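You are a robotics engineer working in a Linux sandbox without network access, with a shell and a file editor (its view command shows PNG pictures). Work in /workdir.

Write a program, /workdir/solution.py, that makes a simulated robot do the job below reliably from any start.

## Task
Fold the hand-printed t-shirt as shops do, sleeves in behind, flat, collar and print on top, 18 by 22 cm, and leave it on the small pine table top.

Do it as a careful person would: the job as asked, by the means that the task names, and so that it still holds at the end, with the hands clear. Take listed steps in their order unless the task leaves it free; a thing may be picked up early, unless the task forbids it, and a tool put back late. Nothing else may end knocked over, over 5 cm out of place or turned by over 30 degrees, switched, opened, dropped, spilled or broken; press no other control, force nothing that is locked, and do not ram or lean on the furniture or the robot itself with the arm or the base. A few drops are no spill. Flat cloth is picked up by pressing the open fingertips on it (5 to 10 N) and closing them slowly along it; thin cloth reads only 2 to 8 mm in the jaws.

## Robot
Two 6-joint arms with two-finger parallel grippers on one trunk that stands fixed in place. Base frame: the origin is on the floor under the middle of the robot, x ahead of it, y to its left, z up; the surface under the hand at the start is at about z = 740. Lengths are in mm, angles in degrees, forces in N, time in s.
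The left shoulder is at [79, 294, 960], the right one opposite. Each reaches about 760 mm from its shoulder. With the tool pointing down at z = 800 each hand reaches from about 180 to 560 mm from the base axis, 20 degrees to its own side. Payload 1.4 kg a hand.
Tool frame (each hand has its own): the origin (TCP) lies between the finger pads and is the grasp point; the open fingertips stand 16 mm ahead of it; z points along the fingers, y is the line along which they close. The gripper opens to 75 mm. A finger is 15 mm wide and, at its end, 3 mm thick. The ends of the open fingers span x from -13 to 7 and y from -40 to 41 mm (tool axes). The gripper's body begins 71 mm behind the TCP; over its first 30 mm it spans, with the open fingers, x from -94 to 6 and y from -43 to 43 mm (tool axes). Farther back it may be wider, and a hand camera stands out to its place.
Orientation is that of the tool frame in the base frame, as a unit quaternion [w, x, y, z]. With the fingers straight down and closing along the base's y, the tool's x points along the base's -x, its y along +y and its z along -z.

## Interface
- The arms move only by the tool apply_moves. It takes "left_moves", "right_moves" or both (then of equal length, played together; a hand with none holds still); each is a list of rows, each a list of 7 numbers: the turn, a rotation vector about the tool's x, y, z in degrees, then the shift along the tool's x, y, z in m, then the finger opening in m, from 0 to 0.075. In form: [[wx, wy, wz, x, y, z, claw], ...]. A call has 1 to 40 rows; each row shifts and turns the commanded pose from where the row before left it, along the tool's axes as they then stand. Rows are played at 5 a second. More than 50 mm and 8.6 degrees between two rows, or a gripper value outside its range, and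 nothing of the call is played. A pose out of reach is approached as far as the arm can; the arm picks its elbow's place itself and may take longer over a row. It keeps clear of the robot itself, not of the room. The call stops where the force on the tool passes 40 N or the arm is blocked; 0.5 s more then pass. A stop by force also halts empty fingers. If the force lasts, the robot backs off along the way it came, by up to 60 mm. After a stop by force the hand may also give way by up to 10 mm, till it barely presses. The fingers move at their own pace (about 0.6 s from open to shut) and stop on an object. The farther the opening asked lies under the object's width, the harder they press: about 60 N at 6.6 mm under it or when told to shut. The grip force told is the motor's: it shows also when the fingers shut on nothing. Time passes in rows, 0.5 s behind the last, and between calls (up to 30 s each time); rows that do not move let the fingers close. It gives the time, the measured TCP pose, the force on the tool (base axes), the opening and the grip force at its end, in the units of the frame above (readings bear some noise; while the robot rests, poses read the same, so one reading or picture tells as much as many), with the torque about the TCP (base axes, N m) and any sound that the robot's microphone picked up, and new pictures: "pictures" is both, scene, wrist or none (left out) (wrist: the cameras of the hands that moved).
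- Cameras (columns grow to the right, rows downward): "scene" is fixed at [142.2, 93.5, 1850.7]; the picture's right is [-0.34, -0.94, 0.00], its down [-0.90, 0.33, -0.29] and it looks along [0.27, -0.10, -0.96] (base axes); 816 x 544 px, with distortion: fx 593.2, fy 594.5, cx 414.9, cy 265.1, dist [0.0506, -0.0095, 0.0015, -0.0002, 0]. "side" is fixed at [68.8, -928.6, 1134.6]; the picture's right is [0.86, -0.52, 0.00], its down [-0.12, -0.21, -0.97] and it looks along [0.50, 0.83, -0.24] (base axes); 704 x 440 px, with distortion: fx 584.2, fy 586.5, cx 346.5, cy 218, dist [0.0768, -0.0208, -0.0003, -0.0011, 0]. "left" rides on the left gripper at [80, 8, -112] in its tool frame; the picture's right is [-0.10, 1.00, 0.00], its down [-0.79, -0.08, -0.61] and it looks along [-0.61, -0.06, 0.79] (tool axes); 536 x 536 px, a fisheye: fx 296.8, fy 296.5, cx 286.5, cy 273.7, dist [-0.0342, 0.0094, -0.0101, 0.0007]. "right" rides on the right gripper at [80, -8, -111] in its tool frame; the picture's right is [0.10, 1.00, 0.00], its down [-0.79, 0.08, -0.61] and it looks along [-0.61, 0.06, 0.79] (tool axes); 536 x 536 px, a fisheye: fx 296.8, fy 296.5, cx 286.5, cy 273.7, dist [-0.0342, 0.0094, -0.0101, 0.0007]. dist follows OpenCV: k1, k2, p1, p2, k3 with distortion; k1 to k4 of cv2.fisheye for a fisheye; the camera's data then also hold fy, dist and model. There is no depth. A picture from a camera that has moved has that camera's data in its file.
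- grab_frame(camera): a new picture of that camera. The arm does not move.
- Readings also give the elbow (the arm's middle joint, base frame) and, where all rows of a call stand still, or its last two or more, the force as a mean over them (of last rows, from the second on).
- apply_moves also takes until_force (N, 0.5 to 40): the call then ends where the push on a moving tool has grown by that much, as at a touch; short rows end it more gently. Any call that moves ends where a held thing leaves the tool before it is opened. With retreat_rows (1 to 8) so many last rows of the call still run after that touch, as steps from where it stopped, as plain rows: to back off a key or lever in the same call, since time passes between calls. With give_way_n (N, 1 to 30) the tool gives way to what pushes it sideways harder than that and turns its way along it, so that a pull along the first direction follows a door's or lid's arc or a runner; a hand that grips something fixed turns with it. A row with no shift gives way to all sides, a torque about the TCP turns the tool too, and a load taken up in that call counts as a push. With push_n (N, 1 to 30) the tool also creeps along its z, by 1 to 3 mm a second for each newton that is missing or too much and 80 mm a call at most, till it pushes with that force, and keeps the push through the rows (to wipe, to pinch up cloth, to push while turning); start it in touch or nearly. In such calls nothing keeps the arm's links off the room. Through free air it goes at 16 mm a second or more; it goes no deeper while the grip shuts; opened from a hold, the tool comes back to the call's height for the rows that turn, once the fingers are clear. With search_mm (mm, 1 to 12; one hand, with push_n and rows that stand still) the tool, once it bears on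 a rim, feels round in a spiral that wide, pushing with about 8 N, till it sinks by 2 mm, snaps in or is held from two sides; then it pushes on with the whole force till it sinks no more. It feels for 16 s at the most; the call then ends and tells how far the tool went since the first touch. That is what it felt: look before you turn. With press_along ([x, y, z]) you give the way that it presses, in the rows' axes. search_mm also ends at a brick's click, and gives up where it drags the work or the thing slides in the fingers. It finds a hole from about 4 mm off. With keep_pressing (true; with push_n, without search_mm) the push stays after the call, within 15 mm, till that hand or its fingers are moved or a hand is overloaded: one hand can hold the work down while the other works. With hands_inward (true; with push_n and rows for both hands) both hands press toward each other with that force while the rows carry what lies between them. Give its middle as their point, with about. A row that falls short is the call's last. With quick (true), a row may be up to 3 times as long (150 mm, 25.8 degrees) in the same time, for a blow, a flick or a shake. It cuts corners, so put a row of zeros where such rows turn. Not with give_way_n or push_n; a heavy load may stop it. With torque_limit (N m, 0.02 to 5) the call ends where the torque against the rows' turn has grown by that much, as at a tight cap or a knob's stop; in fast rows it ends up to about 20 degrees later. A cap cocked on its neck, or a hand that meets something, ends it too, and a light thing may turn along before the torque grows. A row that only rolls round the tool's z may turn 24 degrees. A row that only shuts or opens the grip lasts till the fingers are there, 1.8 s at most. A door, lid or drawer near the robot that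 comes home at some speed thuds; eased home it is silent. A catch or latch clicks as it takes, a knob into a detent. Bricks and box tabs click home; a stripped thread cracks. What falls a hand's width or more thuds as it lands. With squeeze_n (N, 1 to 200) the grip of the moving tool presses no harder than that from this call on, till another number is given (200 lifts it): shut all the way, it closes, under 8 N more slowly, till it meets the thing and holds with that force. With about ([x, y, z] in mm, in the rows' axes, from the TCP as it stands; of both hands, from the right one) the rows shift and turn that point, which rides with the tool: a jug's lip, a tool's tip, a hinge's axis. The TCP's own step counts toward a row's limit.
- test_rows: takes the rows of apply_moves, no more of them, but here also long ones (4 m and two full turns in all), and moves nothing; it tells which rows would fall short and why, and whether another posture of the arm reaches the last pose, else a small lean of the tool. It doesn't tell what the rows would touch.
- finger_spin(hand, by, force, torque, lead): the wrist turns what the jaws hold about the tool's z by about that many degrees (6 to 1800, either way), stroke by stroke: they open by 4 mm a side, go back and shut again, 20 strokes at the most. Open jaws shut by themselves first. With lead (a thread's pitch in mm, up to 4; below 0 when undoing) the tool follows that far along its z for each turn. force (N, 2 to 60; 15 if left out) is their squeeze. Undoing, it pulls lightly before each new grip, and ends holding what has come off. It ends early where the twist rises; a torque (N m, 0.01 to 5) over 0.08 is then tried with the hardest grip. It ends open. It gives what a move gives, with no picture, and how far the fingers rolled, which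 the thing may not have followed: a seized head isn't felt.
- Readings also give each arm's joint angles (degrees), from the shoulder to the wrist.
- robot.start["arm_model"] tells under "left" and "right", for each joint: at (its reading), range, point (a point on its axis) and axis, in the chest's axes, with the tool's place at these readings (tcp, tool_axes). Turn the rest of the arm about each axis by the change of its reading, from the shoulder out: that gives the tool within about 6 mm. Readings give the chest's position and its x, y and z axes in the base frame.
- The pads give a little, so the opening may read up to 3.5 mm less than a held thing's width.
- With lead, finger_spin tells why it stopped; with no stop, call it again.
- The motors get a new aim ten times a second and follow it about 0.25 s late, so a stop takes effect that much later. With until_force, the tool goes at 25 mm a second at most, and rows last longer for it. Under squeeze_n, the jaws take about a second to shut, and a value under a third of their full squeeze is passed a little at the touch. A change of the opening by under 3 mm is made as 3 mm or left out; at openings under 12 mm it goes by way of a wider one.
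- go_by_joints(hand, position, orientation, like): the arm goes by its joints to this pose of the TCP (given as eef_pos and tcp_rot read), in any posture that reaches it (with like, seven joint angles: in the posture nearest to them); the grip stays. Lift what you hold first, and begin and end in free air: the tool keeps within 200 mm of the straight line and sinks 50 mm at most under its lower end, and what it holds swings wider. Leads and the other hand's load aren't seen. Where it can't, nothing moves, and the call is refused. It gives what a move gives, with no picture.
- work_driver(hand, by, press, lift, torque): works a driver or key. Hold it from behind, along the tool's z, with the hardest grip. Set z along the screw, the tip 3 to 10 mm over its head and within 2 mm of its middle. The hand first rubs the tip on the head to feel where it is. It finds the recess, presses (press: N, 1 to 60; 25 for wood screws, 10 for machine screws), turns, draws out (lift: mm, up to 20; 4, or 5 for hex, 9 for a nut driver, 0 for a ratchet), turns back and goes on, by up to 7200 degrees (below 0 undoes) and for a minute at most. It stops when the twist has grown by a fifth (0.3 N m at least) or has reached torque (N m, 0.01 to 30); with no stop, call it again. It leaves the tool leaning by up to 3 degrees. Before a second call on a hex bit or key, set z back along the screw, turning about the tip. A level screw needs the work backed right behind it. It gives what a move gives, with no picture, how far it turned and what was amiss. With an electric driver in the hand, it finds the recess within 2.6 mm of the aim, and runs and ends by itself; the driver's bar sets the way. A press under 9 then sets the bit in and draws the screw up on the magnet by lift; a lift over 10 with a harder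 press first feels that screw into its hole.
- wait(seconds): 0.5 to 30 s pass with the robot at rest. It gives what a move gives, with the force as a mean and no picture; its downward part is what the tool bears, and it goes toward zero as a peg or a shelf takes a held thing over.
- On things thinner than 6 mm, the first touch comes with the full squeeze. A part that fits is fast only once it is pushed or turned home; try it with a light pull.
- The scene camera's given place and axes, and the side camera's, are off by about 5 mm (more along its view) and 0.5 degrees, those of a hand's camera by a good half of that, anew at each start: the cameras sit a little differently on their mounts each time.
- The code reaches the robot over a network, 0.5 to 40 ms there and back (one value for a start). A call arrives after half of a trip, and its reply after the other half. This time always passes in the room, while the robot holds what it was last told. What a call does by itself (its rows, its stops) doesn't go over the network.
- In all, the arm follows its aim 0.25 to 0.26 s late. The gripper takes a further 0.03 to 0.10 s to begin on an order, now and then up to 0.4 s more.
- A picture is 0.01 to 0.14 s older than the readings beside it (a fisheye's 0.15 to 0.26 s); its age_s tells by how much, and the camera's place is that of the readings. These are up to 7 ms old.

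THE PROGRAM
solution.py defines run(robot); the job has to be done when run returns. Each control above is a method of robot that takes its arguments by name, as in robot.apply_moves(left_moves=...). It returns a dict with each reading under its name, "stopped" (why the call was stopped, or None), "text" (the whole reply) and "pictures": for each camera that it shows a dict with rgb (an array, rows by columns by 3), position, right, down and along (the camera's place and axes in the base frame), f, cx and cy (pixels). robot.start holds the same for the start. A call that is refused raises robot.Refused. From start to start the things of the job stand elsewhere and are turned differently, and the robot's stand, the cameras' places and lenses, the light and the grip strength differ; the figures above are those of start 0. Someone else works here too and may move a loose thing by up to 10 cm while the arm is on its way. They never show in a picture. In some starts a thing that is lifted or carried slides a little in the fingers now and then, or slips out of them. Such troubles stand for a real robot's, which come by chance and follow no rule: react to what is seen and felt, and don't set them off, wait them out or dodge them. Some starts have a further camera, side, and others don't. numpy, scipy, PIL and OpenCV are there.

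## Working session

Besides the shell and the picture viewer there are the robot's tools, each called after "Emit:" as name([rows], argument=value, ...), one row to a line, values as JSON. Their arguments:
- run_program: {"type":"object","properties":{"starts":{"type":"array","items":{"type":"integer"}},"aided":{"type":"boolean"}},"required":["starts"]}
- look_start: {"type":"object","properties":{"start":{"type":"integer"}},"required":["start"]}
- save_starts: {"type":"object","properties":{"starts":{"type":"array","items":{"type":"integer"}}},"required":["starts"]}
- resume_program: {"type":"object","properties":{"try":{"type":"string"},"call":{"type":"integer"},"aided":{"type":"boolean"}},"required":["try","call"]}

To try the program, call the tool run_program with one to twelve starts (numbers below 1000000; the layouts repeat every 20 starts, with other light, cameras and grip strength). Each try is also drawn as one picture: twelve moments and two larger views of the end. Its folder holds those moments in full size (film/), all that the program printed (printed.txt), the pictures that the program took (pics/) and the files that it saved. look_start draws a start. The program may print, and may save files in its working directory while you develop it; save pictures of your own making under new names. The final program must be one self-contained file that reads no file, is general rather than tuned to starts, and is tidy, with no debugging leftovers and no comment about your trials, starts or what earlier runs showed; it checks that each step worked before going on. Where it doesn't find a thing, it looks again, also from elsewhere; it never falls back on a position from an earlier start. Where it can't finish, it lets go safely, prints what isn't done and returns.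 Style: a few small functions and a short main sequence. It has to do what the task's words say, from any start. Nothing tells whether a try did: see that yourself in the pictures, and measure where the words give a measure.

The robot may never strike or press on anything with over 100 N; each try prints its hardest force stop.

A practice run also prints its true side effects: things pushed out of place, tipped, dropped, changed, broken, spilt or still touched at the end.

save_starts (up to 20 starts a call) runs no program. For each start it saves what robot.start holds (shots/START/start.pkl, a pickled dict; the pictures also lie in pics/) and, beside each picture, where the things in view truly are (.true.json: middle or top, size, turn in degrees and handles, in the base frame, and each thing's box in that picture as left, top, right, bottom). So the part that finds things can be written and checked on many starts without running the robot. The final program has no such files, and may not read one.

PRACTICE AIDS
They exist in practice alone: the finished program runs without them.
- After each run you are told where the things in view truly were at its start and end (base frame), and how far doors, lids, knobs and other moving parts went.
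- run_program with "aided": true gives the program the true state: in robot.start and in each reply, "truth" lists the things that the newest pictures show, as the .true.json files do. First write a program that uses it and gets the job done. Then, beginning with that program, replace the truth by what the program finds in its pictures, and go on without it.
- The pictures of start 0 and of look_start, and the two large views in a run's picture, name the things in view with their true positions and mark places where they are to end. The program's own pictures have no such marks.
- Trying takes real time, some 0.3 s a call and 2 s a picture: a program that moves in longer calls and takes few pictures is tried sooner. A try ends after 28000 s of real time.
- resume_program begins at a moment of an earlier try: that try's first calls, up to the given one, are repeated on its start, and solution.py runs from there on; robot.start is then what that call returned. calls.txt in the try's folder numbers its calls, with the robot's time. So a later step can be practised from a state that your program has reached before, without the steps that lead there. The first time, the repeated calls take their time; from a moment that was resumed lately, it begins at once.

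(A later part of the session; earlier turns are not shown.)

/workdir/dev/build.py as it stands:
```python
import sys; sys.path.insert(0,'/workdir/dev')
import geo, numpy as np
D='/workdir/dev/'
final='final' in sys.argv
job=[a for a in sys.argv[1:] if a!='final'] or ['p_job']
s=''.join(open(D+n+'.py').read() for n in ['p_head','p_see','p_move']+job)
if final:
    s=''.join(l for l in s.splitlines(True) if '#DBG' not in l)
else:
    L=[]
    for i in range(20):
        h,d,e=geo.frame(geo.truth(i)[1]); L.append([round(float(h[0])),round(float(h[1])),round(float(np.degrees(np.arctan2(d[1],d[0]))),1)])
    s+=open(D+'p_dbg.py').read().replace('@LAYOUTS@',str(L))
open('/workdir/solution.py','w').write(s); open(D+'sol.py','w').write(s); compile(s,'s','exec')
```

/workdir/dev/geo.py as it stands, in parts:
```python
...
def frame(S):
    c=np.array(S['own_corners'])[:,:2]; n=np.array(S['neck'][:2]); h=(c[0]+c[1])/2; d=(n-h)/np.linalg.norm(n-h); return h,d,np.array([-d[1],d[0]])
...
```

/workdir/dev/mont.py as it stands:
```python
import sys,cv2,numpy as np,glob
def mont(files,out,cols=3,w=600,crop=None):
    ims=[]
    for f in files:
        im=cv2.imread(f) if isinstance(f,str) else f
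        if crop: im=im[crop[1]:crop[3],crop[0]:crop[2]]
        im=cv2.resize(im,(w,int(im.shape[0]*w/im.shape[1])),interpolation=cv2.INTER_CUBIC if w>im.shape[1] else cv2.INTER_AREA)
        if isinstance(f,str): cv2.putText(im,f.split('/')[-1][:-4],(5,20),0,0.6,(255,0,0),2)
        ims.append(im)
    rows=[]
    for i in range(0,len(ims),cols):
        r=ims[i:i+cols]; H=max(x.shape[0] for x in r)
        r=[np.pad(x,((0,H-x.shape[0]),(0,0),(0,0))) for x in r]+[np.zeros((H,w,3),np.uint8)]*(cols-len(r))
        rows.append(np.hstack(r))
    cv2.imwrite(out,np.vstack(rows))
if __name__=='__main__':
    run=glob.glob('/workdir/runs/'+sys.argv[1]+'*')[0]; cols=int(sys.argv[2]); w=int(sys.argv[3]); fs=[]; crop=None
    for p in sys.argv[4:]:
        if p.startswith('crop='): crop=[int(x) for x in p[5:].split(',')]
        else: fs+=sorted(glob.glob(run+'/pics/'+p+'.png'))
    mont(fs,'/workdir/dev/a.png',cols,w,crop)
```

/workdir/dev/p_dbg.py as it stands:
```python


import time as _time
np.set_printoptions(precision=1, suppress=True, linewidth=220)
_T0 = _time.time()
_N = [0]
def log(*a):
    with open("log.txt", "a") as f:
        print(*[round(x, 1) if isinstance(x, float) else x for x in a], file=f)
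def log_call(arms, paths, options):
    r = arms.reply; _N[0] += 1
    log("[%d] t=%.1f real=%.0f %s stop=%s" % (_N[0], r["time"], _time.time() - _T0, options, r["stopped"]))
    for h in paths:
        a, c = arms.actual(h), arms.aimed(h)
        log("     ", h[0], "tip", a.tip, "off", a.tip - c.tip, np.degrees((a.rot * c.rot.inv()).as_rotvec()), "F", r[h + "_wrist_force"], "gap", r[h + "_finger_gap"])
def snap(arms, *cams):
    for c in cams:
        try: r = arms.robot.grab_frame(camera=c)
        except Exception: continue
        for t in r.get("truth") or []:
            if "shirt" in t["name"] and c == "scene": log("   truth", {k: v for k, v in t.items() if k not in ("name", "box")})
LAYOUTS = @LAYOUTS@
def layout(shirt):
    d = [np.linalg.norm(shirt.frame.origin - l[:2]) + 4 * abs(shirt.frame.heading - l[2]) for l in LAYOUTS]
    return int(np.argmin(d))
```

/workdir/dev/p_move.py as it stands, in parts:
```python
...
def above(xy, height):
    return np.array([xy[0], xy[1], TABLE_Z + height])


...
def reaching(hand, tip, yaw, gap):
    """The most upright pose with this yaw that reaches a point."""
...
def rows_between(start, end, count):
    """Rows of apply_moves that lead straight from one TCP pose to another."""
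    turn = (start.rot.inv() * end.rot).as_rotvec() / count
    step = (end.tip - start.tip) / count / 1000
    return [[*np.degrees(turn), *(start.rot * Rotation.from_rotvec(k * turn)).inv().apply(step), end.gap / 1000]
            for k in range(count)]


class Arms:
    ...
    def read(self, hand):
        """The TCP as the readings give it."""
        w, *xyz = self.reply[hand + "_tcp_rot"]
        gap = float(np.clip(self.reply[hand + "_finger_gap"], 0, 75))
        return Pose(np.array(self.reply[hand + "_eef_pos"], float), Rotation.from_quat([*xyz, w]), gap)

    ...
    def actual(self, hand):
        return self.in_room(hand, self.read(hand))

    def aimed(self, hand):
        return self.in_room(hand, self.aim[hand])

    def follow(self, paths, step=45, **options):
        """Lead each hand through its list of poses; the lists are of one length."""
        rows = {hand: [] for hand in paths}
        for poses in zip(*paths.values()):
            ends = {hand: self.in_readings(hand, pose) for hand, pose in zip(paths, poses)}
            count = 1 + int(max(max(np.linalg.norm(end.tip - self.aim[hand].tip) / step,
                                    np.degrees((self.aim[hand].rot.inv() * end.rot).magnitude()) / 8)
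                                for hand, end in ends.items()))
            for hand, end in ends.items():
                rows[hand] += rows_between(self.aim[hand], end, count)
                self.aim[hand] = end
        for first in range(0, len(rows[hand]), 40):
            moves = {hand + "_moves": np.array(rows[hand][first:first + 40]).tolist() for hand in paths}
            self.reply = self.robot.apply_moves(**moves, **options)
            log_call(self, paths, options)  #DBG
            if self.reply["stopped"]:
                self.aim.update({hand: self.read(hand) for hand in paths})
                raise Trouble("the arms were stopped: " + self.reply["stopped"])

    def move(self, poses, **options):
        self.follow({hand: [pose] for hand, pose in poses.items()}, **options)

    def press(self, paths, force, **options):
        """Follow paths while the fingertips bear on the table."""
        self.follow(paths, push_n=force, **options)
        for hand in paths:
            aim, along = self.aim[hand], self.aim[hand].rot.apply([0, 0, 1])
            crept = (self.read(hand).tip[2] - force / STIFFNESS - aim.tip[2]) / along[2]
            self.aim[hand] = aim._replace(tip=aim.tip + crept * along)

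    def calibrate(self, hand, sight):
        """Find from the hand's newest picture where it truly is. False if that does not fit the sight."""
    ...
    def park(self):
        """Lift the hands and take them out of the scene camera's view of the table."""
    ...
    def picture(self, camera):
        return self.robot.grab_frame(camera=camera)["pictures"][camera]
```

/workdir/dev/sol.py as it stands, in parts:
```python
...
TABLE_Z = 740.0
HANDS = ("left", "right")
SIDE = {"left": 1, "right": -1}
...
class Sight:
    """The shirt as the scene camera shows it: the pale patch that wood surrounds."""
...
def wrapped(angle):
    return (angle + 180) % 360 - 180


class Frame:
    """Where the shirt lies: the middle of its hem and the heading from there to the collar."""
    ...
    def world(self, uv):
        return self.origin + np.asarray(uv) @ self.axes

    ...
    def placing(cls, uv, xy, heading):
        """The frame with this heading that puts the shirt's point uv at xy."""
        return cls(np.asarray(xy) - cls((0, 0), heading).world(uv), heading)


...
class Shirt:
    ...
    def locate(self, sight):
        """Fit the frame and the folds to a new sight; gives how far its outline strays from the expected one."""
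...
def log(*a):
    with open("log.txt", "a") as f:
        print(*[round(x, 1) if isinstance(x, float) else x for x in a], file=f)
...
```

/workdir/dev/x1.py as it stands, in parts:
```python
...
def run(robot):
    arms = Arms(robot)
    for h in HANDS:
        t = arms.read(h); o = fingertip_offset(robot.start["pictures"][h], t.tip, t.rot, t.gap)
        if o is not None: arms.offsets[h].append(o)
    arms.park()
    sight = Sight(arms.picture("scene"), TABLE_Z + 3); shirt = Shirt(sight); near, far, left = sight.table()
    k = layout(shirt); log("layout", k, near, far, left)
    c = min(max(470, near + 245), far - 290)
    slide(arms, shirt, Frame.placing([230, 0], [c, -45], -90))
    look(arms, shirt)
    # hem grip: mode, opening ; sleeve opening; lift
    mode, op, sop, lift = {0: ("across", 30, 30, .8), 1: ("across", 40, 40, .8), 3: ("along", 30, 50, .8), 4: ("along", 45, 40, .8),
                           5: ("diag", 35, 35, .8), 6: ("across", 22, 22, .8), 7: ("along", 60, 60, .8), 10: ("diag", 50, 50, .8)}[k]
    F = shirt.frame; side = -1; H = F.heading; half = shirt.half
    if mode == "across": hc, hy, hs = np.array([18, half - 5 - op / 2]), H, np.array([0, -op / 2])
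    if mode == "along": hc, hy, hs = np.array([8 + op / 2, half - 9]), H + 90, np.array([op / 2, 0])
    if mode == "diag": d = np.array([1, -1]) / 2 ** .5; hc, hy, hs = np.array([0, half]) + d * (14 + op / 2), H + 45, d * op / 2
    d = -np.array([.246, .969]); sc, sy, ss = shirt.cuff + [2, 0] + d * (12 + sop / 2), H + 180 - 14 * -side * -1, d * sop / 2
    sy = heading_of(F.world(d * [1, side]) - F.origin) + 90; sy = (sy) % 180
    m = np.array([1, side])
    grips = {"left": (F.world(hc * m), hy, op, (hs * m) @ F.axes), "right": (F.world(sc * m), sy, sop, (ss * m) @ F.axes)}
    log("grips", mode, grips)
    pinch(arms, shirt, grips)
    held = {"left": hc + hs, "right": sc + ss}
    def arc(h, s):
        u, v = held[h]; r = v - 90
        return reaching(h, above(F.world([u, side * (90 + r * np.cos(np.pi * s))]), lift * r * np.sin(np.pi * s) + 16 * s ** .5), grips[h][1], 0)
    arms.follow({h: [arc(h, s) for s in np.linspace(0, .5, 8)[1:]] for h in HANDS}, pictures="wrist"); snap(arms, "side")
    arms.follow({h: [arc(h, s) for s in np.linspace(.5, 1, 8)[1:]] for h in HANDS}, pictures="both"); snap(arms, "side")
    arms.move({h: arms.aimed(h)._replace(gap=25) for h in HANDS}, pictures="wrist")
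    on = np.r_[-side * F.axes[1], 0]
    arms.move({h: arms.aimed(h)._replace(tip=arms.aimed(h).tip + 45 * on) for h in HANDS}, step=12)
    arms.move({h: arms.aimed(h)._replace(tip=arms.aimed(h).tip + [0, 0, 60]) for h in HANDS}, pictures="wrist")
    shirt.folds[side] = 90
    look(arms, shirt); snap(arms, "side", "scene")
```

View /workdir/dev/a.png

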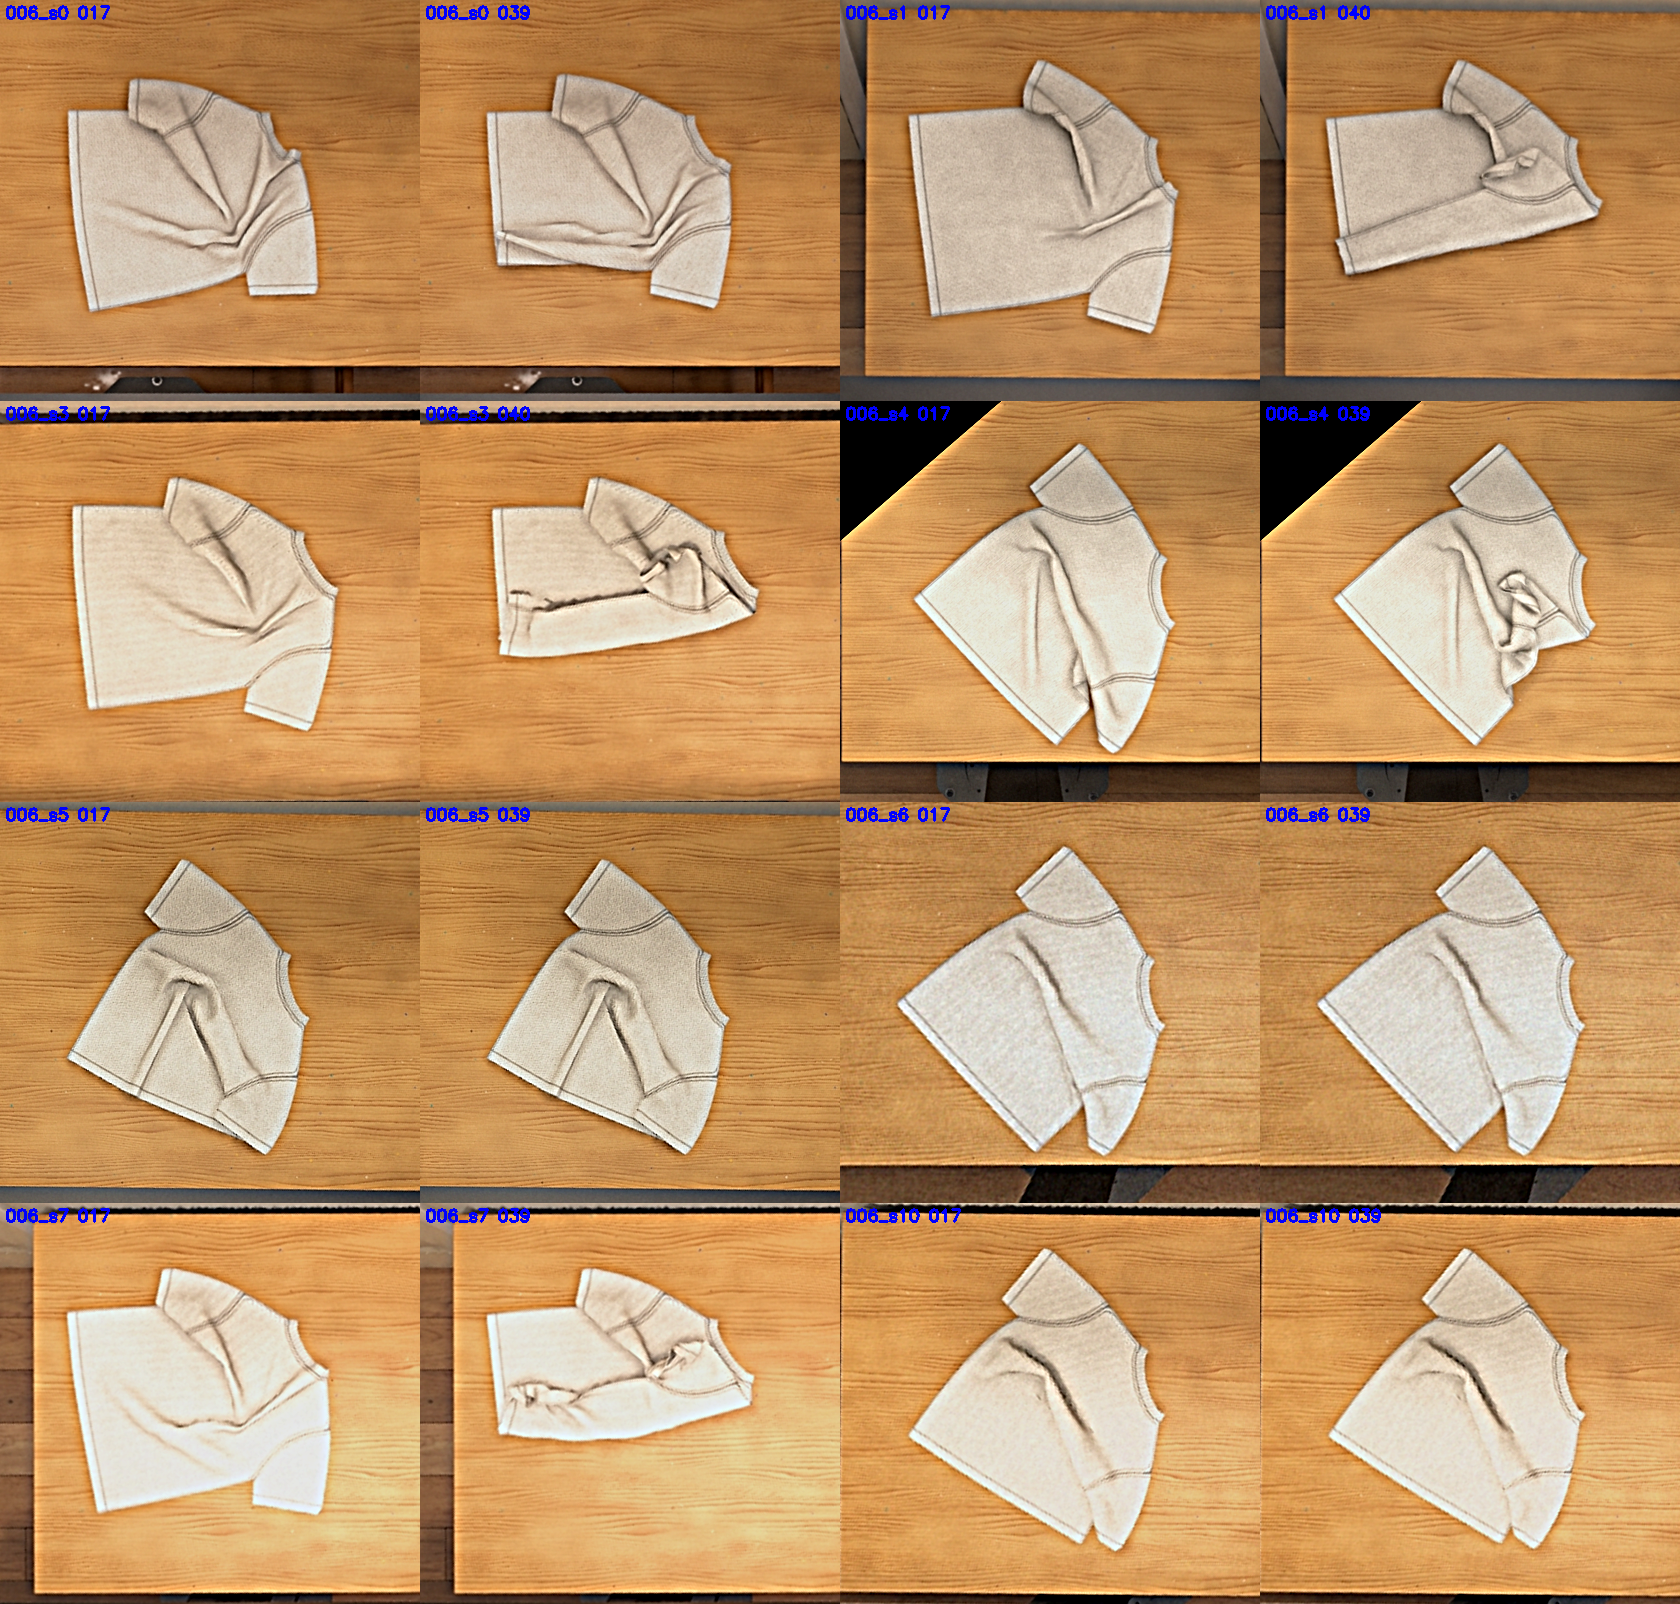

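```bash
cd /workdir; python3 - <<'E'
p='/workdir/dev/p_move.py'; s=open(p).read()
s=s.replace('''                self.aim[hand] = end
        for first''','''                self.aim[hand] = end
        if "pictures" in options:
            for hand in paths:
                rows[hand] += rows_between(self.aim[hand], self.aim[hand], 2)
        for first''')
open(p,'w').write(s)
E
cat > dev/p_slide.py <<'E'


# ---------------------------------------------------------------- handling the cloth

def look(arms, shirt):
    """Take the hands aside and see how the shirt lies now."""
    arms.park()
    stray = shirt.locate(Sight(arms.picture("scene"), TABLE_Z + 3))
    log("look", shirt.frame.origin, shirt.frame.heading, {k: round(float(v), 1) for k, v in shirt.folds.items()}, "stray", stray)  #DBG
    return stray


def on_the_way(shirt, goal, share):
    """The shirt's frame part of the way to a goal."""
    middle, start = [shirt.length / 2, 0], shirt.frame
    return Frame.placing(middle, start.world(middle) + share * (goal.world(middle) - start.world(middle)),
                         start.heading + share * wrapped(goal.heading - start.heading))


def made_up(arms, hand, xy):
    """The hand's aim, shifted by what the fingertips now miss a place by."""
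    aim = arms.aimed(hand)
    return aim._replace(tip=aim.tip + np.r_[xy - arms.actual(hand).tip[:2], 0])


def slide(arms, shirt, goal, spots, force=4, spread=0, stride=14):
    """Press two shut hands on the shirt at spots and slide it to a frame."""
    turn = wrapped(goal.heading - shirt.frame.heading)
    log("slide", spots, goal.origin, goal.heading)  #DBG
    apart = np.subtract(spots["left"], spots["right"])
    apart = apart / np.linalg.norm(apart)

    def place(hand, share):
        return on_the_way(shirt, goal, share).world(spots[hand] + SIDE[hand] * spread * min(1, 8 * share) * apart)

    def pose(hand, share, height, lead=0.0):
        return reaching(hand, above(place(hand, share) + lead, height), turn * (share - 0.5) - 25 * SIDE[hand], 0)

    arms.move({hand: pose(hand, 0, 110) for hand in HANDS}, pictures="wrist")
    for hand in HANDS:
        arms.calibrate(hand, shirt.sight)
    arms.move({hand: pose(hand, 0, 8) for hand in HANDS}, step=30)
    arms.press({hand: [arms.aimed(hand)] * 8 for hand in HANDS}, force)
    start = {hand: arms.actual(hand).tip[:2] - place(hand, 0) for hand in HANDS}
    travel = max(np.linalg.norm(place(hand, 1) - place(hand, 0)) for hand in HANDS)
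    shares = np.linspace(0, 1, 3 + int(travel / stride))[1:]
    for part in np.array_split(shares, 1 + len(shares) // 6) + [[1, 1]]:
        lead = {hand: arms.aimed(hand).tip - arms.actual(hand).tip for hand in HANDS}
        arms.press({hand: [pose(hand, share, arms.aimed(hand).tip[2] - TABLE_Z, start[hand] + lead[hand][:2])
                           for share in part] for hand in HANDS}, force)
        log("     apart", np.linalg.norm((arms.actual("left").tip - arms.actual("right").tip)[:2]))  #DBG
    arms.move({hand: arms.actual(hand)._replace(tip=above(arms.actual(hand).tip, 50), rot=arms.aimed(hand).rot)
               for hand in HANDS}, step=20)
    shirt.frame = goal
E
python3 - <<'E'
p='/workdir/dev/x1.py'; s=open(p).read()
a=s.index('    c = min(max(470'); b=s.index('    F = shirt.frame')
s=s[:a]+'''    mid = shirt.frame.world([225, 0])
    L, R, force, spread, mode, op, sop = {
        0: ((80, 130), (330, -140), 4, 0, "across", 30, 30), 1: ((30, 140), (330, -150), 4, 0, "across", 40, 40),
        3: ((30, 140), (380, -150), 2, 0, "along", 30, 50), 4: ((30, 140), (280, -160), 2, 0, "across", 50, 40),
        5: ((80, 130), (330, -140), 2, 3, "diag", 35, 35), 6: ((30, 140), (330, -150), 2, 3, "across", 22, 22),
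        7: ((80, 140), (310, -200), 2, 0, "across", 35, 60), 10: ((80, 140), (380, -150), 2, 0, "diag", 50, 50)}[k]
    lift = .8
    slide(arms, shirt, Frame.placing([225, 0], [np.clip(mid[0], 470, 490), np.clip(mid[1], -150, -50)], -70), {"left": np.array(L), "right": np.array(R)}, force, spread)
    look(arms, shirt)
'''+s[b:]
s=s.replace('''gap=25) for h in HANDS}, pictures="wrist")''','''gap=25) for h in HANDS}, pictures="wrist")''')
open(p,'w').write(s)
E
python3 dev/build.py p_slide x1
```

```text
(no output)
```

Emit:
run_program(starts=[0,1,3,4,5,6,7,10], aided=true)

```text
start 0: the program crashed; ended at 39 s after 23 calls; force stops 0; side effects: print tee is still touched; picture: runs/007_start0/film.png
truly, at the start (base frame, mm): small pine table top top [520.0, -39.0, 740.0], turned -90.0 degrees; hand-printed t-shirt middle [479.0, -14.0, 742.0], its own corners (two of the hem, then the upper outer ends) [[226.0, -145.0, 742.0], [274.0, 184.0, 742.0], [629.0, 219.0, 743.0], [556.0, -280.0, 743.0]], the middle of its top edge [680.0, -43.0, 742.0], 100% lying open; red boat layer middle [345.0, -549.0, 791.0], turned -90.0 degrees
truly, at the end (base frame, mm): small pine table top top [520.0, -39.0, 740.0], turned -90.0 degrees; hand-printed t-shirt middle [473.0, -68.0, 743.0], its own corners (two of the hem, then the upper outer ends) [[272.0, 101.0, 754.0], [547.0, 206.0, 742.0], [748.0, -88.0, 742.0], [284.0, -252.0, 744.0]], the middle of its top edge [541.0, -258.0, 742.0], 100% lying open; red boat layer middle [345.0, -549.0, 791.0], turned -90.0 degrees; green dune layer middle [389.0, -549.0, 791.0], turned -90.0 degrees; yellow sky layer middle [429.0, -549.0, 791.0], turned -90.0 degrees; layer stand middle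 [450.0, -549.0, 751.0], turned -90.0 degrees; blue wave layer middle [471.0, -549.0, 791.0], turned -90.0 degrees; white window layer middle [511.0, -549.0, 791.0], turned -90.0 degrees; purple cliff layer middle [555.0, -549.0, 791.0], turned -90.0 degrees
Traceback (most recent call last):
  File "solution.py", line 531, in run
    arms.follow({h: [arc(h, s) for s in np.linspace(0, .5, 8)[1:]] for h in HANDS}, pictures="wrist"); snap(arms, "side")
    ~~~~~~~~~~~^^^^^^^^^^^^^^^^^^^^^^^^^^^^^^^^^^^^^^^^^^^^^^^^^^^^^^^^^^^^^^^^^^^^^^^^^^^^^^^^^^^^^^
  File "solution.py", line 391, in follow
    raise Trouble("the arms were stopped: " + self.reply["stopped"])
<run_path>.Trouble: the arms were stopped: stopped in row 4 (right hand): the held thing left the tool; the commanded pose is now the measured one

start 1: the program ran to its end; ended at 54 s after 36 calls; force stops 0; side effects: none; picture: runs/007_start1/film.png
truly, at the start (base frame, mm): small pine table top top [470.0, -139.0, 740.0], turned -90.0 degrees; hand-printed t-shirt middle [438.0, -157.0, 742.0], its own corners (two of the hem, then the upper outer ends) [[210.0, -327.0, 742.0], [204.0, 6.0, 742.0], [549.0, 97.0, 742.0], [557.0, -407.0, 742.0]], the middle of its top edge [641.0, -153.0, 742.0], 100% lying open
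truly, at the end (base frame, mm): small pine table top top [470.0, -139.0, 740.0], turned -90.0 degrees; hand-printed t-shirt middle [490.0, -143.0, 745.0], its own corners (two of the hem, then the upper outer ends) [[338.0, 34.0, 755.0], [539.0, 111.0, 742.0], [727.0, -173.0, 742.0], [515.0, -268.0, 762.0]], the middle of its top edge [519.0, -342.0, 742.0], 73% lying open; red boat layer middle [295.0, -650.0, 791.0], turned -90.0 degrees; green dune layer middle [338.0, -649.0, 791.0], turned -90.0 degrees; yellow sky layer middle [379.0, -650.0, 791.0], turned -90.0 degrees; blue wave layer middle [421.0, -650.0, 791.0], turned -90.0 degrees; layer stand middle [400.0, -650.0, 751.0], turned -90.0 degrees; white window layer middle [461.0, -649.0, 791.0], turned -90.0 degrees; purple cliff layer middle [505.0, -649.0, 791.0], turned -90.0 degrees; tunnel card plinth middle [375.0, -839.0, 750.0], turned -90.0 degrees

start 3: the program ran to its end; ended at 58 s after 37 calls; force stops 0; side effects: none; picture: runs/007_start3/film.png
truly, at the start (base frame, mm): small pine table top top [470.0, -39.0, 740.0], turned -90.0 degrees; hand-printed t-shirt middle [440.0, -80.0, 742.0], its own corners (two of the hem, then the upper outer ends) [[228.0, -271.0, 742.0], [192.0, 60.0, 742.0], [526.0, 183.0, 743.0], [582.0, -318.0, 743.0]], the middle of its top edge [642.0, -58.0, 742.0], 100% lying open
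truly, at the end (base frame, mm): small pine table top top [470.0, -39.0, 740.0], turned -90.0 degrees; hand-printed t-shirt middle [516.0, -79.0, 745.0], its own corners (two of the hem, then the upper outer ends) [[390.0, 96.0, 762.0], [558.0, 180.0, 743.0], [753.0, -119.0, 743.0], [550.0, -163.0, 761.0]], the middle of its top edge [542.0, -283.0, 742.0], 75% lying open; red boat layer middle [295.0, -549.0, 791.0], turned -90.0 degrees; green dune layer middle [339.0, -549.0, 791.0], turned -90.0 degrees; yellow sky layer middle [379.0, -549.0, 791.0], turned -90.0 degrees; blue wave layer middle [421.0, -549.0, 791.0], turned -90.0 degrees; layer stand middle [400.0, -549.0, 751.0], turned -90.0 degrees; white window layer middle [461.0, -549.0, 791.0], turned -90.0 degrees; purple cliff layer middle [505.0, -549.0, 791.0], turned -90.0 degrees; tunnel card plinth middle [375.0, -739.0, 750.0], turned -90.0 degrees

start 4: the program ran to its end; ended at 53 s after 36 calls; force stops 0; side effects: none; picture: runs/007_start4/film.png
truly, at the start (base frame, mm): small pine table top top [520.0, -89.0, 740.0], turned -90.0 degrees; hand-printed t-shirt middle [511.0, -146.0, 742.0], its own corners (two of the hem, then the upper outer ends) [[304.0, -342.0, 742.0], [259.0, -12.0, 742.0], [591.0, 119.0, 743.0], [658.0, -381.0, 742.0]], the middle of its top edge [712.0, -119.0, 742.0], 100% lying open
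truly, at the end (base frame, mm): small pine table top top [520.0, -89.0, 740.0], turned -90.0 degrees; hand-printed t-shirt middle [514.0, -123.0, 746.0], its own corners (two of the hem, then the upper outer ends) [[360.0, 52.0, 769.0], [559.0, 128.0, 743.0], [738.0, -117.0, 742.0], [548.0, -224.0, 764.0]], the middle of its top edge [560.0, -316.0, 742.0], 71% lying open; red boat layer middle [345.0, -600.0, 791.0], turned -90.0 degrees; green dune layer middle [388.0, -599.0, 791.0], turned -90.0 degrees; yellow sky layer middle [429.0, -600.0, 791.0], turned -90.0 degrees; blue wave layer middle [471.0, -600.0, 791.0], turned -90.0 degrees; layer stand middle [450.0, -600.0, 751.0], turned -90.0 degrees; white window layer middle [511.0, -599.0, 791.0], turned -90.0 degrees; purple cliff layer middle [555.0, -599.0, 791.0], turned -90.0 degrees; tunnel card plinth middle [425.0, -789.0, 750.0], turned -90.0 degrees

start 5: the program ran to its end; ended at 52 s after 36 calls; force stops 0; side effects: none; picture: runs/007_start5/film.png
truly, at the start (base frame, mm): small pine table top top [470.0, -39.0, 740.0], turned -90.0 degrees; hand-printed t-shirt middle [474.0, -1.0, 742.0], its own corners (two of the hem, then the upper outer ends) [[281.0, -211.0, 742.0], [213.0, 115.0, 742.0], [534.0, 269.0, 743.0], [638.0, -224.0, 743.0]], the middle of its top edge [673.0, 41.0, 742.0], 100% lying open
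truly, at the end (base frame, mm): small pine table top top [470.0, -39.0, 740.0], turned -90.0 degrees; hand-printed t-shirt middle [503.0, -45.0, 745.0], its own corners (two of the hem, then the upper outer ends) [[361.0, 131.0, 760.0], [541.0, 213.0, 742.0], [736.0, -68.0, 742.0], [543.0, -134.0, 758.0]], the middle of its top edge [536.0, -244.0, 742.0], 72% lying open; red boat layer middle [295.0, -549.0, 791.0], turned -90.0 degrees; green dune layer middle [339.0, -549.0, 791.0], turned -90.0 degrees; yellow sky layer middle [379.0, -549.0, 791.0], turned -90.0 degrees; blue wave layer middle [421.0, -549.0, 791.0], turned -90.0 degrees; layer stand middle [400.0, -549.0, 751.0], turned -90.0 degrees; white window layer middle [461.0, -549.0, 791.0], turned -90.0 degrees; tunnel card plinth middle [375.0, -739.0, 750.0], turned -90.0 degrees; purple cliff layer middle [505.0, -549.0, 791.0], turned -90.0 degrees

start 6: the program ran to its end; ended at 52 s after 36 calls; force stops 0; side effects: none; picture: runs/007_start6/film.png
truly, at the start (base frame, mm): small pine table top top [520.0, -39.0, 740.0], turned -90.0 degrees; hand-printed t-shirt middle [518.0, -67.0, 742.0], its own corners (two of the hem, then the upper outer ends) [[262.0, -192.0, 742.0], [318.0, 136.0, 742.0], [674.0, 162.0, 743.0], [588.0, -335.0, 743.0]], the middle of its top edge [718.0, -102.0, 742.0], 100% lying open
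truly, at the end (base frame, mm): small pine table top top [520.0, -39.0, 740.0], turned -90.0 degrees; hand-printed t-shirt middle [524.0, -49.0, 745.0], its own corners (two of the hem, then the upper outer ends) [[382.0, 139.0, 764.0], [564.0, 209.0, 742.0], [765.0, -83.0, 742.0], [562.0, -132.0, 772.0]], the middle of its top edge [559.0, -253.0, 742.0], 76% lying open; red boat layer middle [345.0, -550.0, 791.0], turned -90.0 degrees; green dune layer middle [388.0, -549.0, 791.0], turned -90.0 degrees; yellow sky layer middle [429.0, -550.0, 791.0], turned -90.0 degrees; blue wave layer middle [471.0, -550.0, 791.0], turned -90.0 degrees; layer stand middle [450.0, -550.0, 751.0], turned -90.0 degrees; white window layer middle [511.0, -549.0, 791.0], turned -90.0 degrees; tunnel card plinth middle [425.0, -739.0, 750.0], turned -90.0 degrees; purple cliff layer middle [555.0, -549.0, 791.0], turned -90.0 degrees

start 7: the program ran to its end; ended at 52 s after 36 calls; force stops 0; side effects: none; picture: runs/007_start7/film.png
truly, at the start (base frame, mm): small pine table top top [470.0, -139.0, 740.0], turned -90.0 degrees; hand-printed t-shirt middle [484.0, -85.0, 742.0], its own corners (two of the hem, then the upper outer ends) [[259.0, -259.0, 742.0], [247.0, 73.0, 742.0], [590.0, 171.0, 743.0], [608.0, -333.0, 743.0]], the middle of its top edge [687.0, -78.0, 742.0], 100% lying open
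truly, at the end (base frame, mm): small pine table top top [470.0, -139.0, 740.0], turned -90.0 degrees; hand-printed t-shirt middle [514.0, -74.0, 745.0], its own corners (two of the hem, then the upper outer ends) [[385.0, 116.0, 760.0], [557.0, 182.0, 742.0], [752.0, -111.0, 742.0], [538.0, -162.0, 762.0]], the middle of its top edge [544.0, -279.0, 742.0], 75% lying open; red boat layer middle [295.0, -650.0, 791.0], turned -90.0 degrees; green dune layer middle [338.0, -649.0, 791.0], turned -90.0 degrees; yellow sky layer middle [379.0, -650.0, 791.0], turned -90.0 degrees; blue wave layer middle [421.0, -650.0, 791.0], turned -90.0 degrees; layer stand middle [400.0, -650.0, 751.0], turned -90.0 degrees; white window layer middle [461.0, -649.0, 791.0], turned -90.0 degrees; purple cliff layer middle [505.0, -649.0, 791.0], turned -90.0 degrees

start 10: the program ran to its end; ended at 53 s after 36 calls; force stops 0; side effects: none; picture: runs/007_start10/film.png
truly, at the start (base frame, mm): small pine table top top [470.0, -89.0, 740.0], turned -90.0 degrees; hand-printed t-shirt middle [493.0, -71.0, 742.0], its own corners (two of the hem, then the upper outer ends) [[270.0, -248.0, 742.0], [254.0, 85.0, 742.0], [596.0, 187.0, 743.0], [620.0, -317.0, 743.0]], the middle of its top edge [696.0, -61.0, 742.0], 100% lying open
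truly, at the end (base frame, mm): small pine table top top [470.0, -89.0, 740.0], turned -90.0 degrees; hand-printed t-shirt middle [528.0, -62.0, 746.0], its own corners (two of the hem, then the upper outer ends) [[370.0, 100.0, 760.0], [553.0, 198.0, 742.0], [767.0, -88.0, 742.0], [552.0, -160.0, 759.0]], the middle of its top edge [564.0, -262.0, 742.0], 72% lying open; red boat layer middle [295.0, -600.0, 791.0], turned -90.0 degrees; green dune layer middle [338.0, -599.0, 791.0], turned -90.0 degrees; yellow sky layer middle [379.0, -600.0, 791.0], turned -90.0 degrees; blue wave layer middle [421.0, -600.0, 791.0], turned -90.0 degrees; layer stand middle [400.0, -600.0, 751.0], turned -90.0 degrees; white window layer middle [461.0, -599.0, 791.0], turned -90.0 degrees; purple cliff layer middle [505.0, -599.0, 791.0], turned -90.0 degrees; tunnel card plinth middle [375.0, -789.0, 750.0], turned -90.0 degrees
```

```bash
cd /workdir; python3 dev/ends.py 007 2,-1 4 420; grep -h -E "apart|look|miss" runs/007_start{0,1,5}/log.txt | tr '\n' ';' | tr -s ' '
```

```text
 apart 364.5; apart 369.3; apart 371.3; apart 370.8;look [391.9 163.8] -69.5 {} stray 3.9; miss left [0.4 0.8 2.4]; miss right [0.8 0.3 1.1]; apart 415.1; apart 419.9; apart 419.3; apart 419.5; apart 419.5;look [383.4 73.5] -70.0 {} stray 6.7; miss left [-0.7 0.6 8.1]; miss right [ 1.2 -2. -5. ];look [389.7 80.5] -72.6 {-1: 70.2} stray 13.0; apart 366.5; apart 371.4; apart 371.5; apart 373.0; apart 370.3;look [397.3 169.6] -69.3 {} stray 9.2; miss left [-0.4 -0.8 2.9]; miss right [ 1.3 -1.1 4.3];look [391.9 173.2] -70.4 {-1: 70.9} stray 13.6;
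```

View /workdir/dev/a.png

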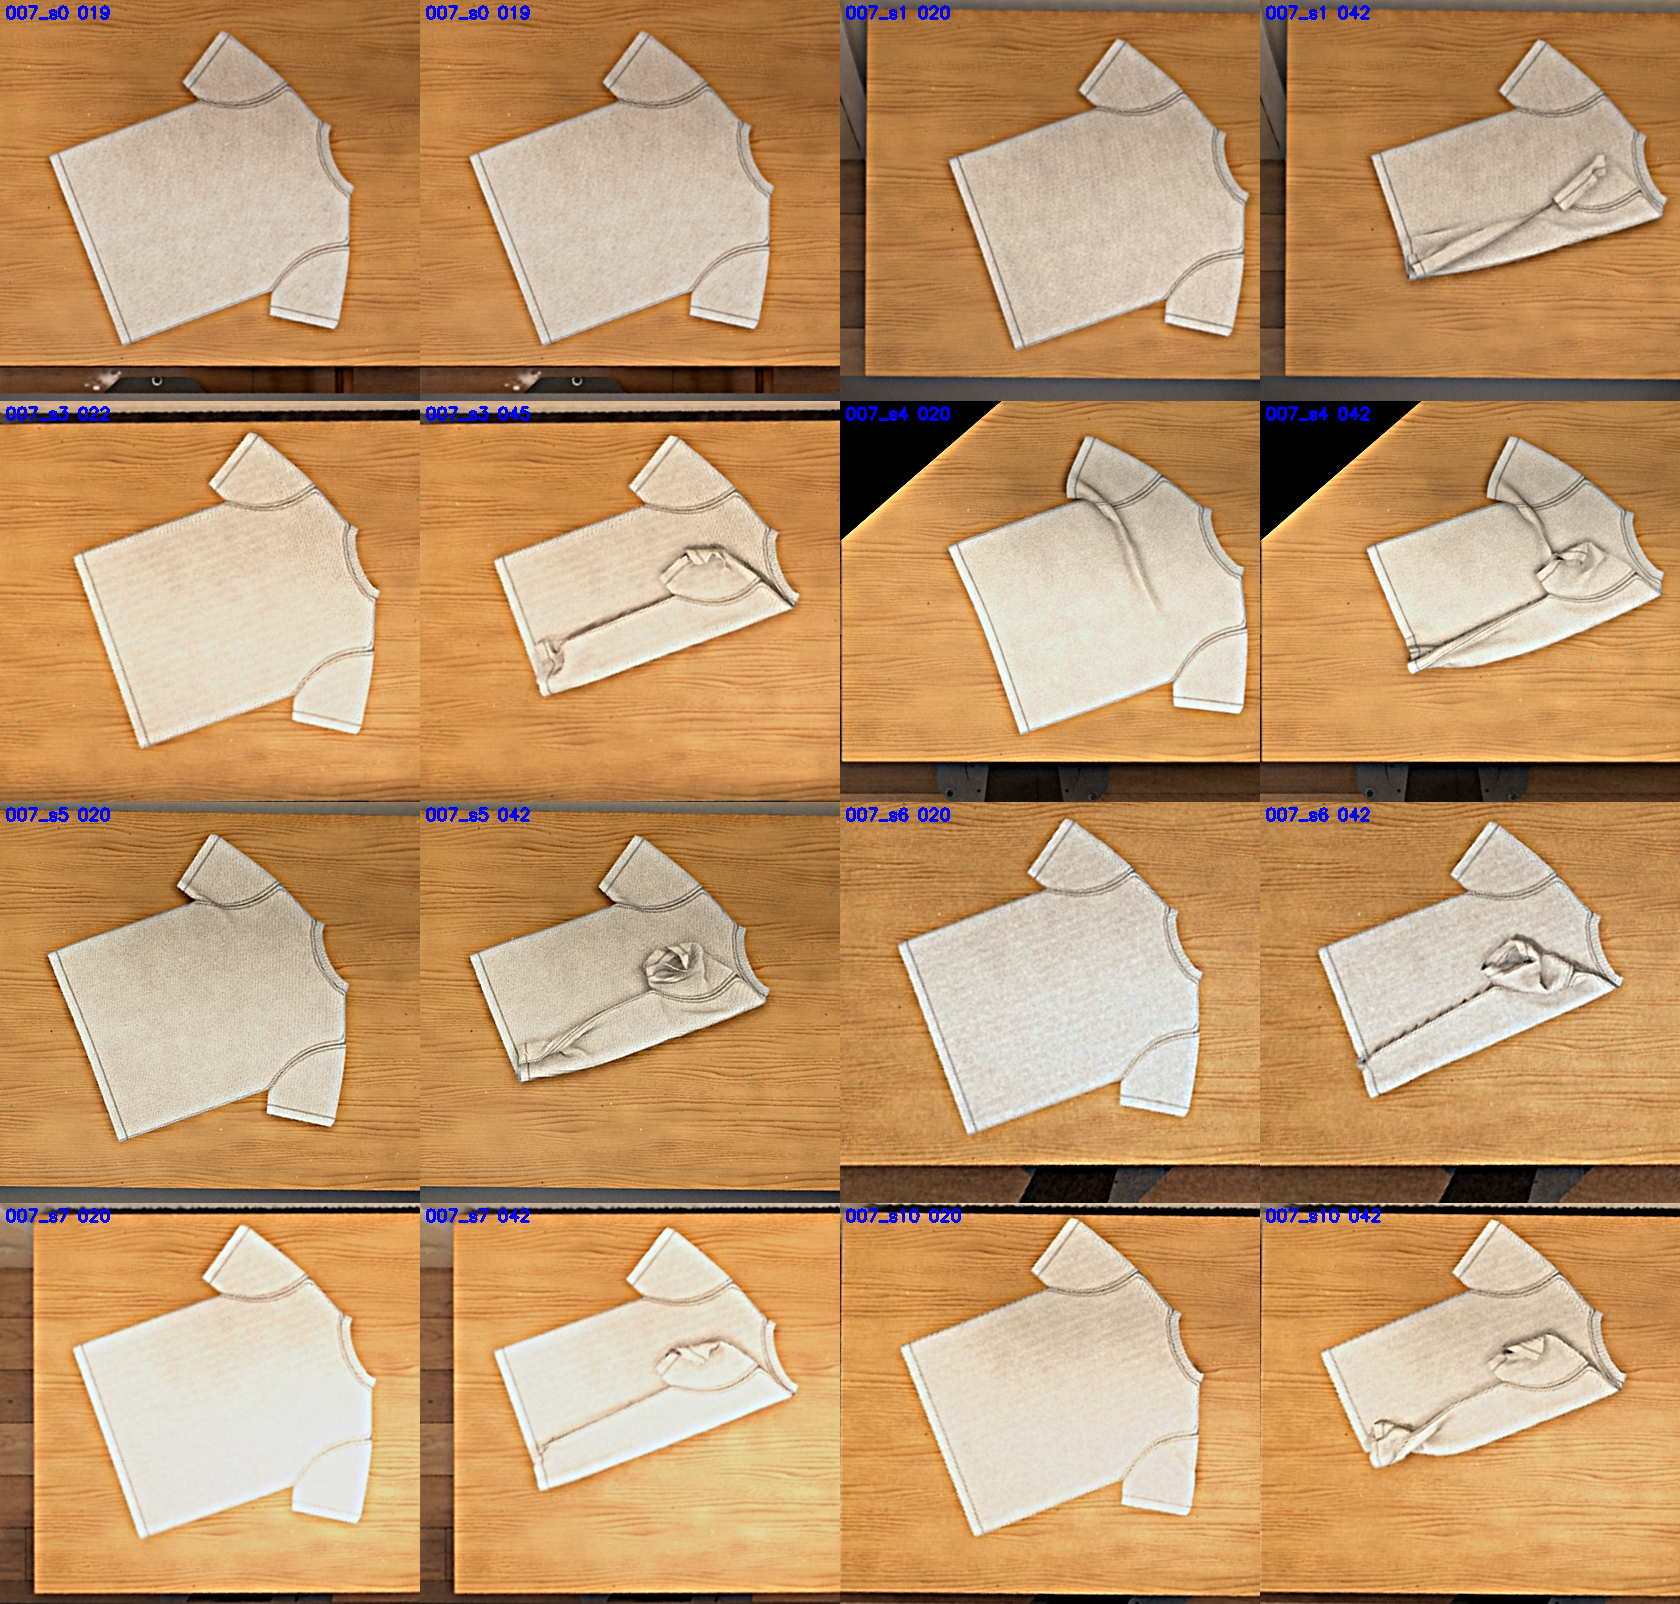

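```bash
cd /workdir; cat > dev/seq.py <<'E'
import sys,glob,cv2,numpy as np
sys.path.insert(0,'/workdir/dev')
from mont import mont
# usage: seq.py RUN starts cam slice width [crop]
run,starts,cam,sl,w=sys.argv[1:6]; crop=[int(x) for x in sys.argv[6].split(',')] if len(sys.argv)>6 else None
ims=[]; cols=0
for s in starts.split(','):
  for c in cam.split(','):
    fs=sorted(glob.glob(f'/workdir/runs/{run}_start{s}/pics/*_{c}.png'))
    fs=[fs[int(i)] if -len(fs)<=int(i)<len(fs) else None for i in sl.split(',')] if ',' in sl else eval('fs['+sl+']')
    cols=cols or len(fs); fs=(fs+[None]*cols)[:cols]
    for f in fs:
        if f is None: ims.append(np.zeros((50,100,3),np.uint8)); continue
        im=cv2.imread(f)
        if crop: im=im[crop[1]:crop[3],crop[0]:crop[2]]
        im=cv2.resize(im,(int(w),int(im.shape[0]*int(w)/im.shape[1])),interpolation=cv2.INTER_CUBIC)
        g=cv2.GaussianBlur(im,(0,0),8); im=cv2.addWeighted(im,1.6,g,-0.7,0)
        cv2.putText(im,'s'+s+' '+f.split('/')[-1][:-4],(4,16),0,0.5,(255,0,0),2); ims.append(im)
mont(ims,'/workdir/dev/a.png',int(sys.argv[7]) if len(sys.argv)>7 else cols,int(w))
E
python3 dev/seq.py 007 7,1,6 left,right -6: 290 110,90,470,400; cut -c1-150 runs/007_start7/log.txt | tail -32
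```

```text
      l tip [275.6  63.1 754.4] off [ 2.8 -1.1  4.4] [-0.3 -0.3  0.2] F [0.2, -0.6, 1.1] gap 35.1
      r tip [ 314.5 -255.5  753.7] off [ 2.  -1.2  3.7] [ 0.2 -0.   0.3] F [-0.7, -1.2, 1.1] gap 60.1
[16] t=36.5 real=163 {'push_n': 7, 'pictures': 'wrist'} stop=None
      l tip [276.2  62.2 741.3] off [ 3.4 -2.  -8.7] [-0.2 -0.6  0.1] F [-0.7, 1.1, 6.2] gap 35.1
      r tip [ 314.5 -256.1  739.9] off [  2.1  -1.7 -10.1] [ 0.1 -0.2  0.3] F [-0.3, -0.4, 9.7] gap 60.1
calibrate left [ 3.6 13.2 -1.   1.6  1.2  4.2] 165 [-0.3 -1.1  0. ]
   miss left [ 1.4 -0.5  1.4]
calibrate right [ 0.8  2.9 -3.9  2.4 -1.5 -1.9] 147 [2.2 1.5 0. ]
   miss right [-0.1 -1.3 -3.4]
[17] t=38.4 real=186 {'push_n': 7, 'pictures': 'wrist'} stop=None
      l tip [286.7  66.4 741. ] off [-2.6 -3.4  9.7] [-0.  -0.1 -0.3] F [-2.8, -0.9, 9.3] gap 3.1
      r tip [ 339.4 -244.3  736.6] off [ 3. -6. 10.] [-1.3 -0.6 -0.3] F [-0.6, -1.1, 7.4] gap 3.9
[18] t=40.8 real=210 {'pictures': 'wrist'} stop=None
      l tip [324.1  82.9 776.8] off [-2.9  0.7 -5.2] [ 0.  -0.  -0.2] F [-1.4, 1.4, -0.6] gap 3.1
      r tip [ 432.9 -205.3  835.6] off [-0.1 -2.3  4.2] [-0.4 -0.5 -0.1] F [-2.1, 0.3, 0.6] gap 3.9
[19] t=43.1 real=232 {'pictures': 'both'} stop=None
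      l tip [361.9  92.8 757.3] off [-1.  -2.8  1.3] [-0.1 -0.5 -0.2] F [-0.5, -0.2, 1.6] gap 3.1
      r tip [ 524.3 -171.   763.3] off [-2.5 -2.9  7.3] [-0.5  0.   0. ] F [-0.5, -0.3, -0.5] gap 3.9
[20] t=44.5 real=243 {'pictures': 'wrist'} stop=None
      l tip [361.6  92.9 755.9] off [-1.3 -2.6 -0.1] [ 0.  -0.3 -0.2] F [-1.0, -0.2, -0.6] gap 25.0
      r tip [ 523.9 -170.5  763. ] off [-2.9 -2.4  7. ] [-0.2  0.2 -0.1] F [-1.7, -0.8, 0.1] gap 25.0
[21] t=45.9 real=251 {} stop=None
      l tip [404.1 108.7 754.1] off [-1.  -2.5 -1.9] [ 0.1 -0.5 -0.1] F [-2.5, 0.1, 0.8] gap 25.0
      r tip [ 569.1 -152.6  763.6] off [ 0.1 -0.2  7.6] [-0.1 -0.4  0. ] F [-1.2, -0.9, -0.1] gap 25.0
[22] t=47.2 real=261 {'pictures': 'wrist'} stop=None
      l tip [404.5 108.  806.2] off [-0.6 -3.2 -9.8] [ 0.7  0.5 -0.2] F [-0.4, 0.1, -0.6] gap 25.0
      r tip [ 560.2 -156.7  811.5] off [-8.8 -4.3 -4.5] [-0.8  1.6  0.1] F [1.9, 0.1, -0.4] gap 25.0
[23] t=47.9 real=262 {} stop=None
      l tip [404.  107.3 843.5] off [-1.  -3.9 -6.5] [ 0.8  0.5 -0.2] F [1.0, 0.0, -0.9] gap 25.0
      r tip [ 563.9 -155.3  814.7] off [ -5.1  -2.9 -35.3] [-0.4  0.6  0. ] F [1.8, 0.5, -0.2] gap 25.0
look [398.  127.3] -69.7 {-1: 71.9} stray 4.5
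   truth {'centre': [514.0, -74.0, 745.0], 'corners': [[331.0, 104.0, 753.0], [498.0, -312.0, 742.0], [752.0, -111.0, 742.0], [557.0, 182.0, 742.0]], 
```

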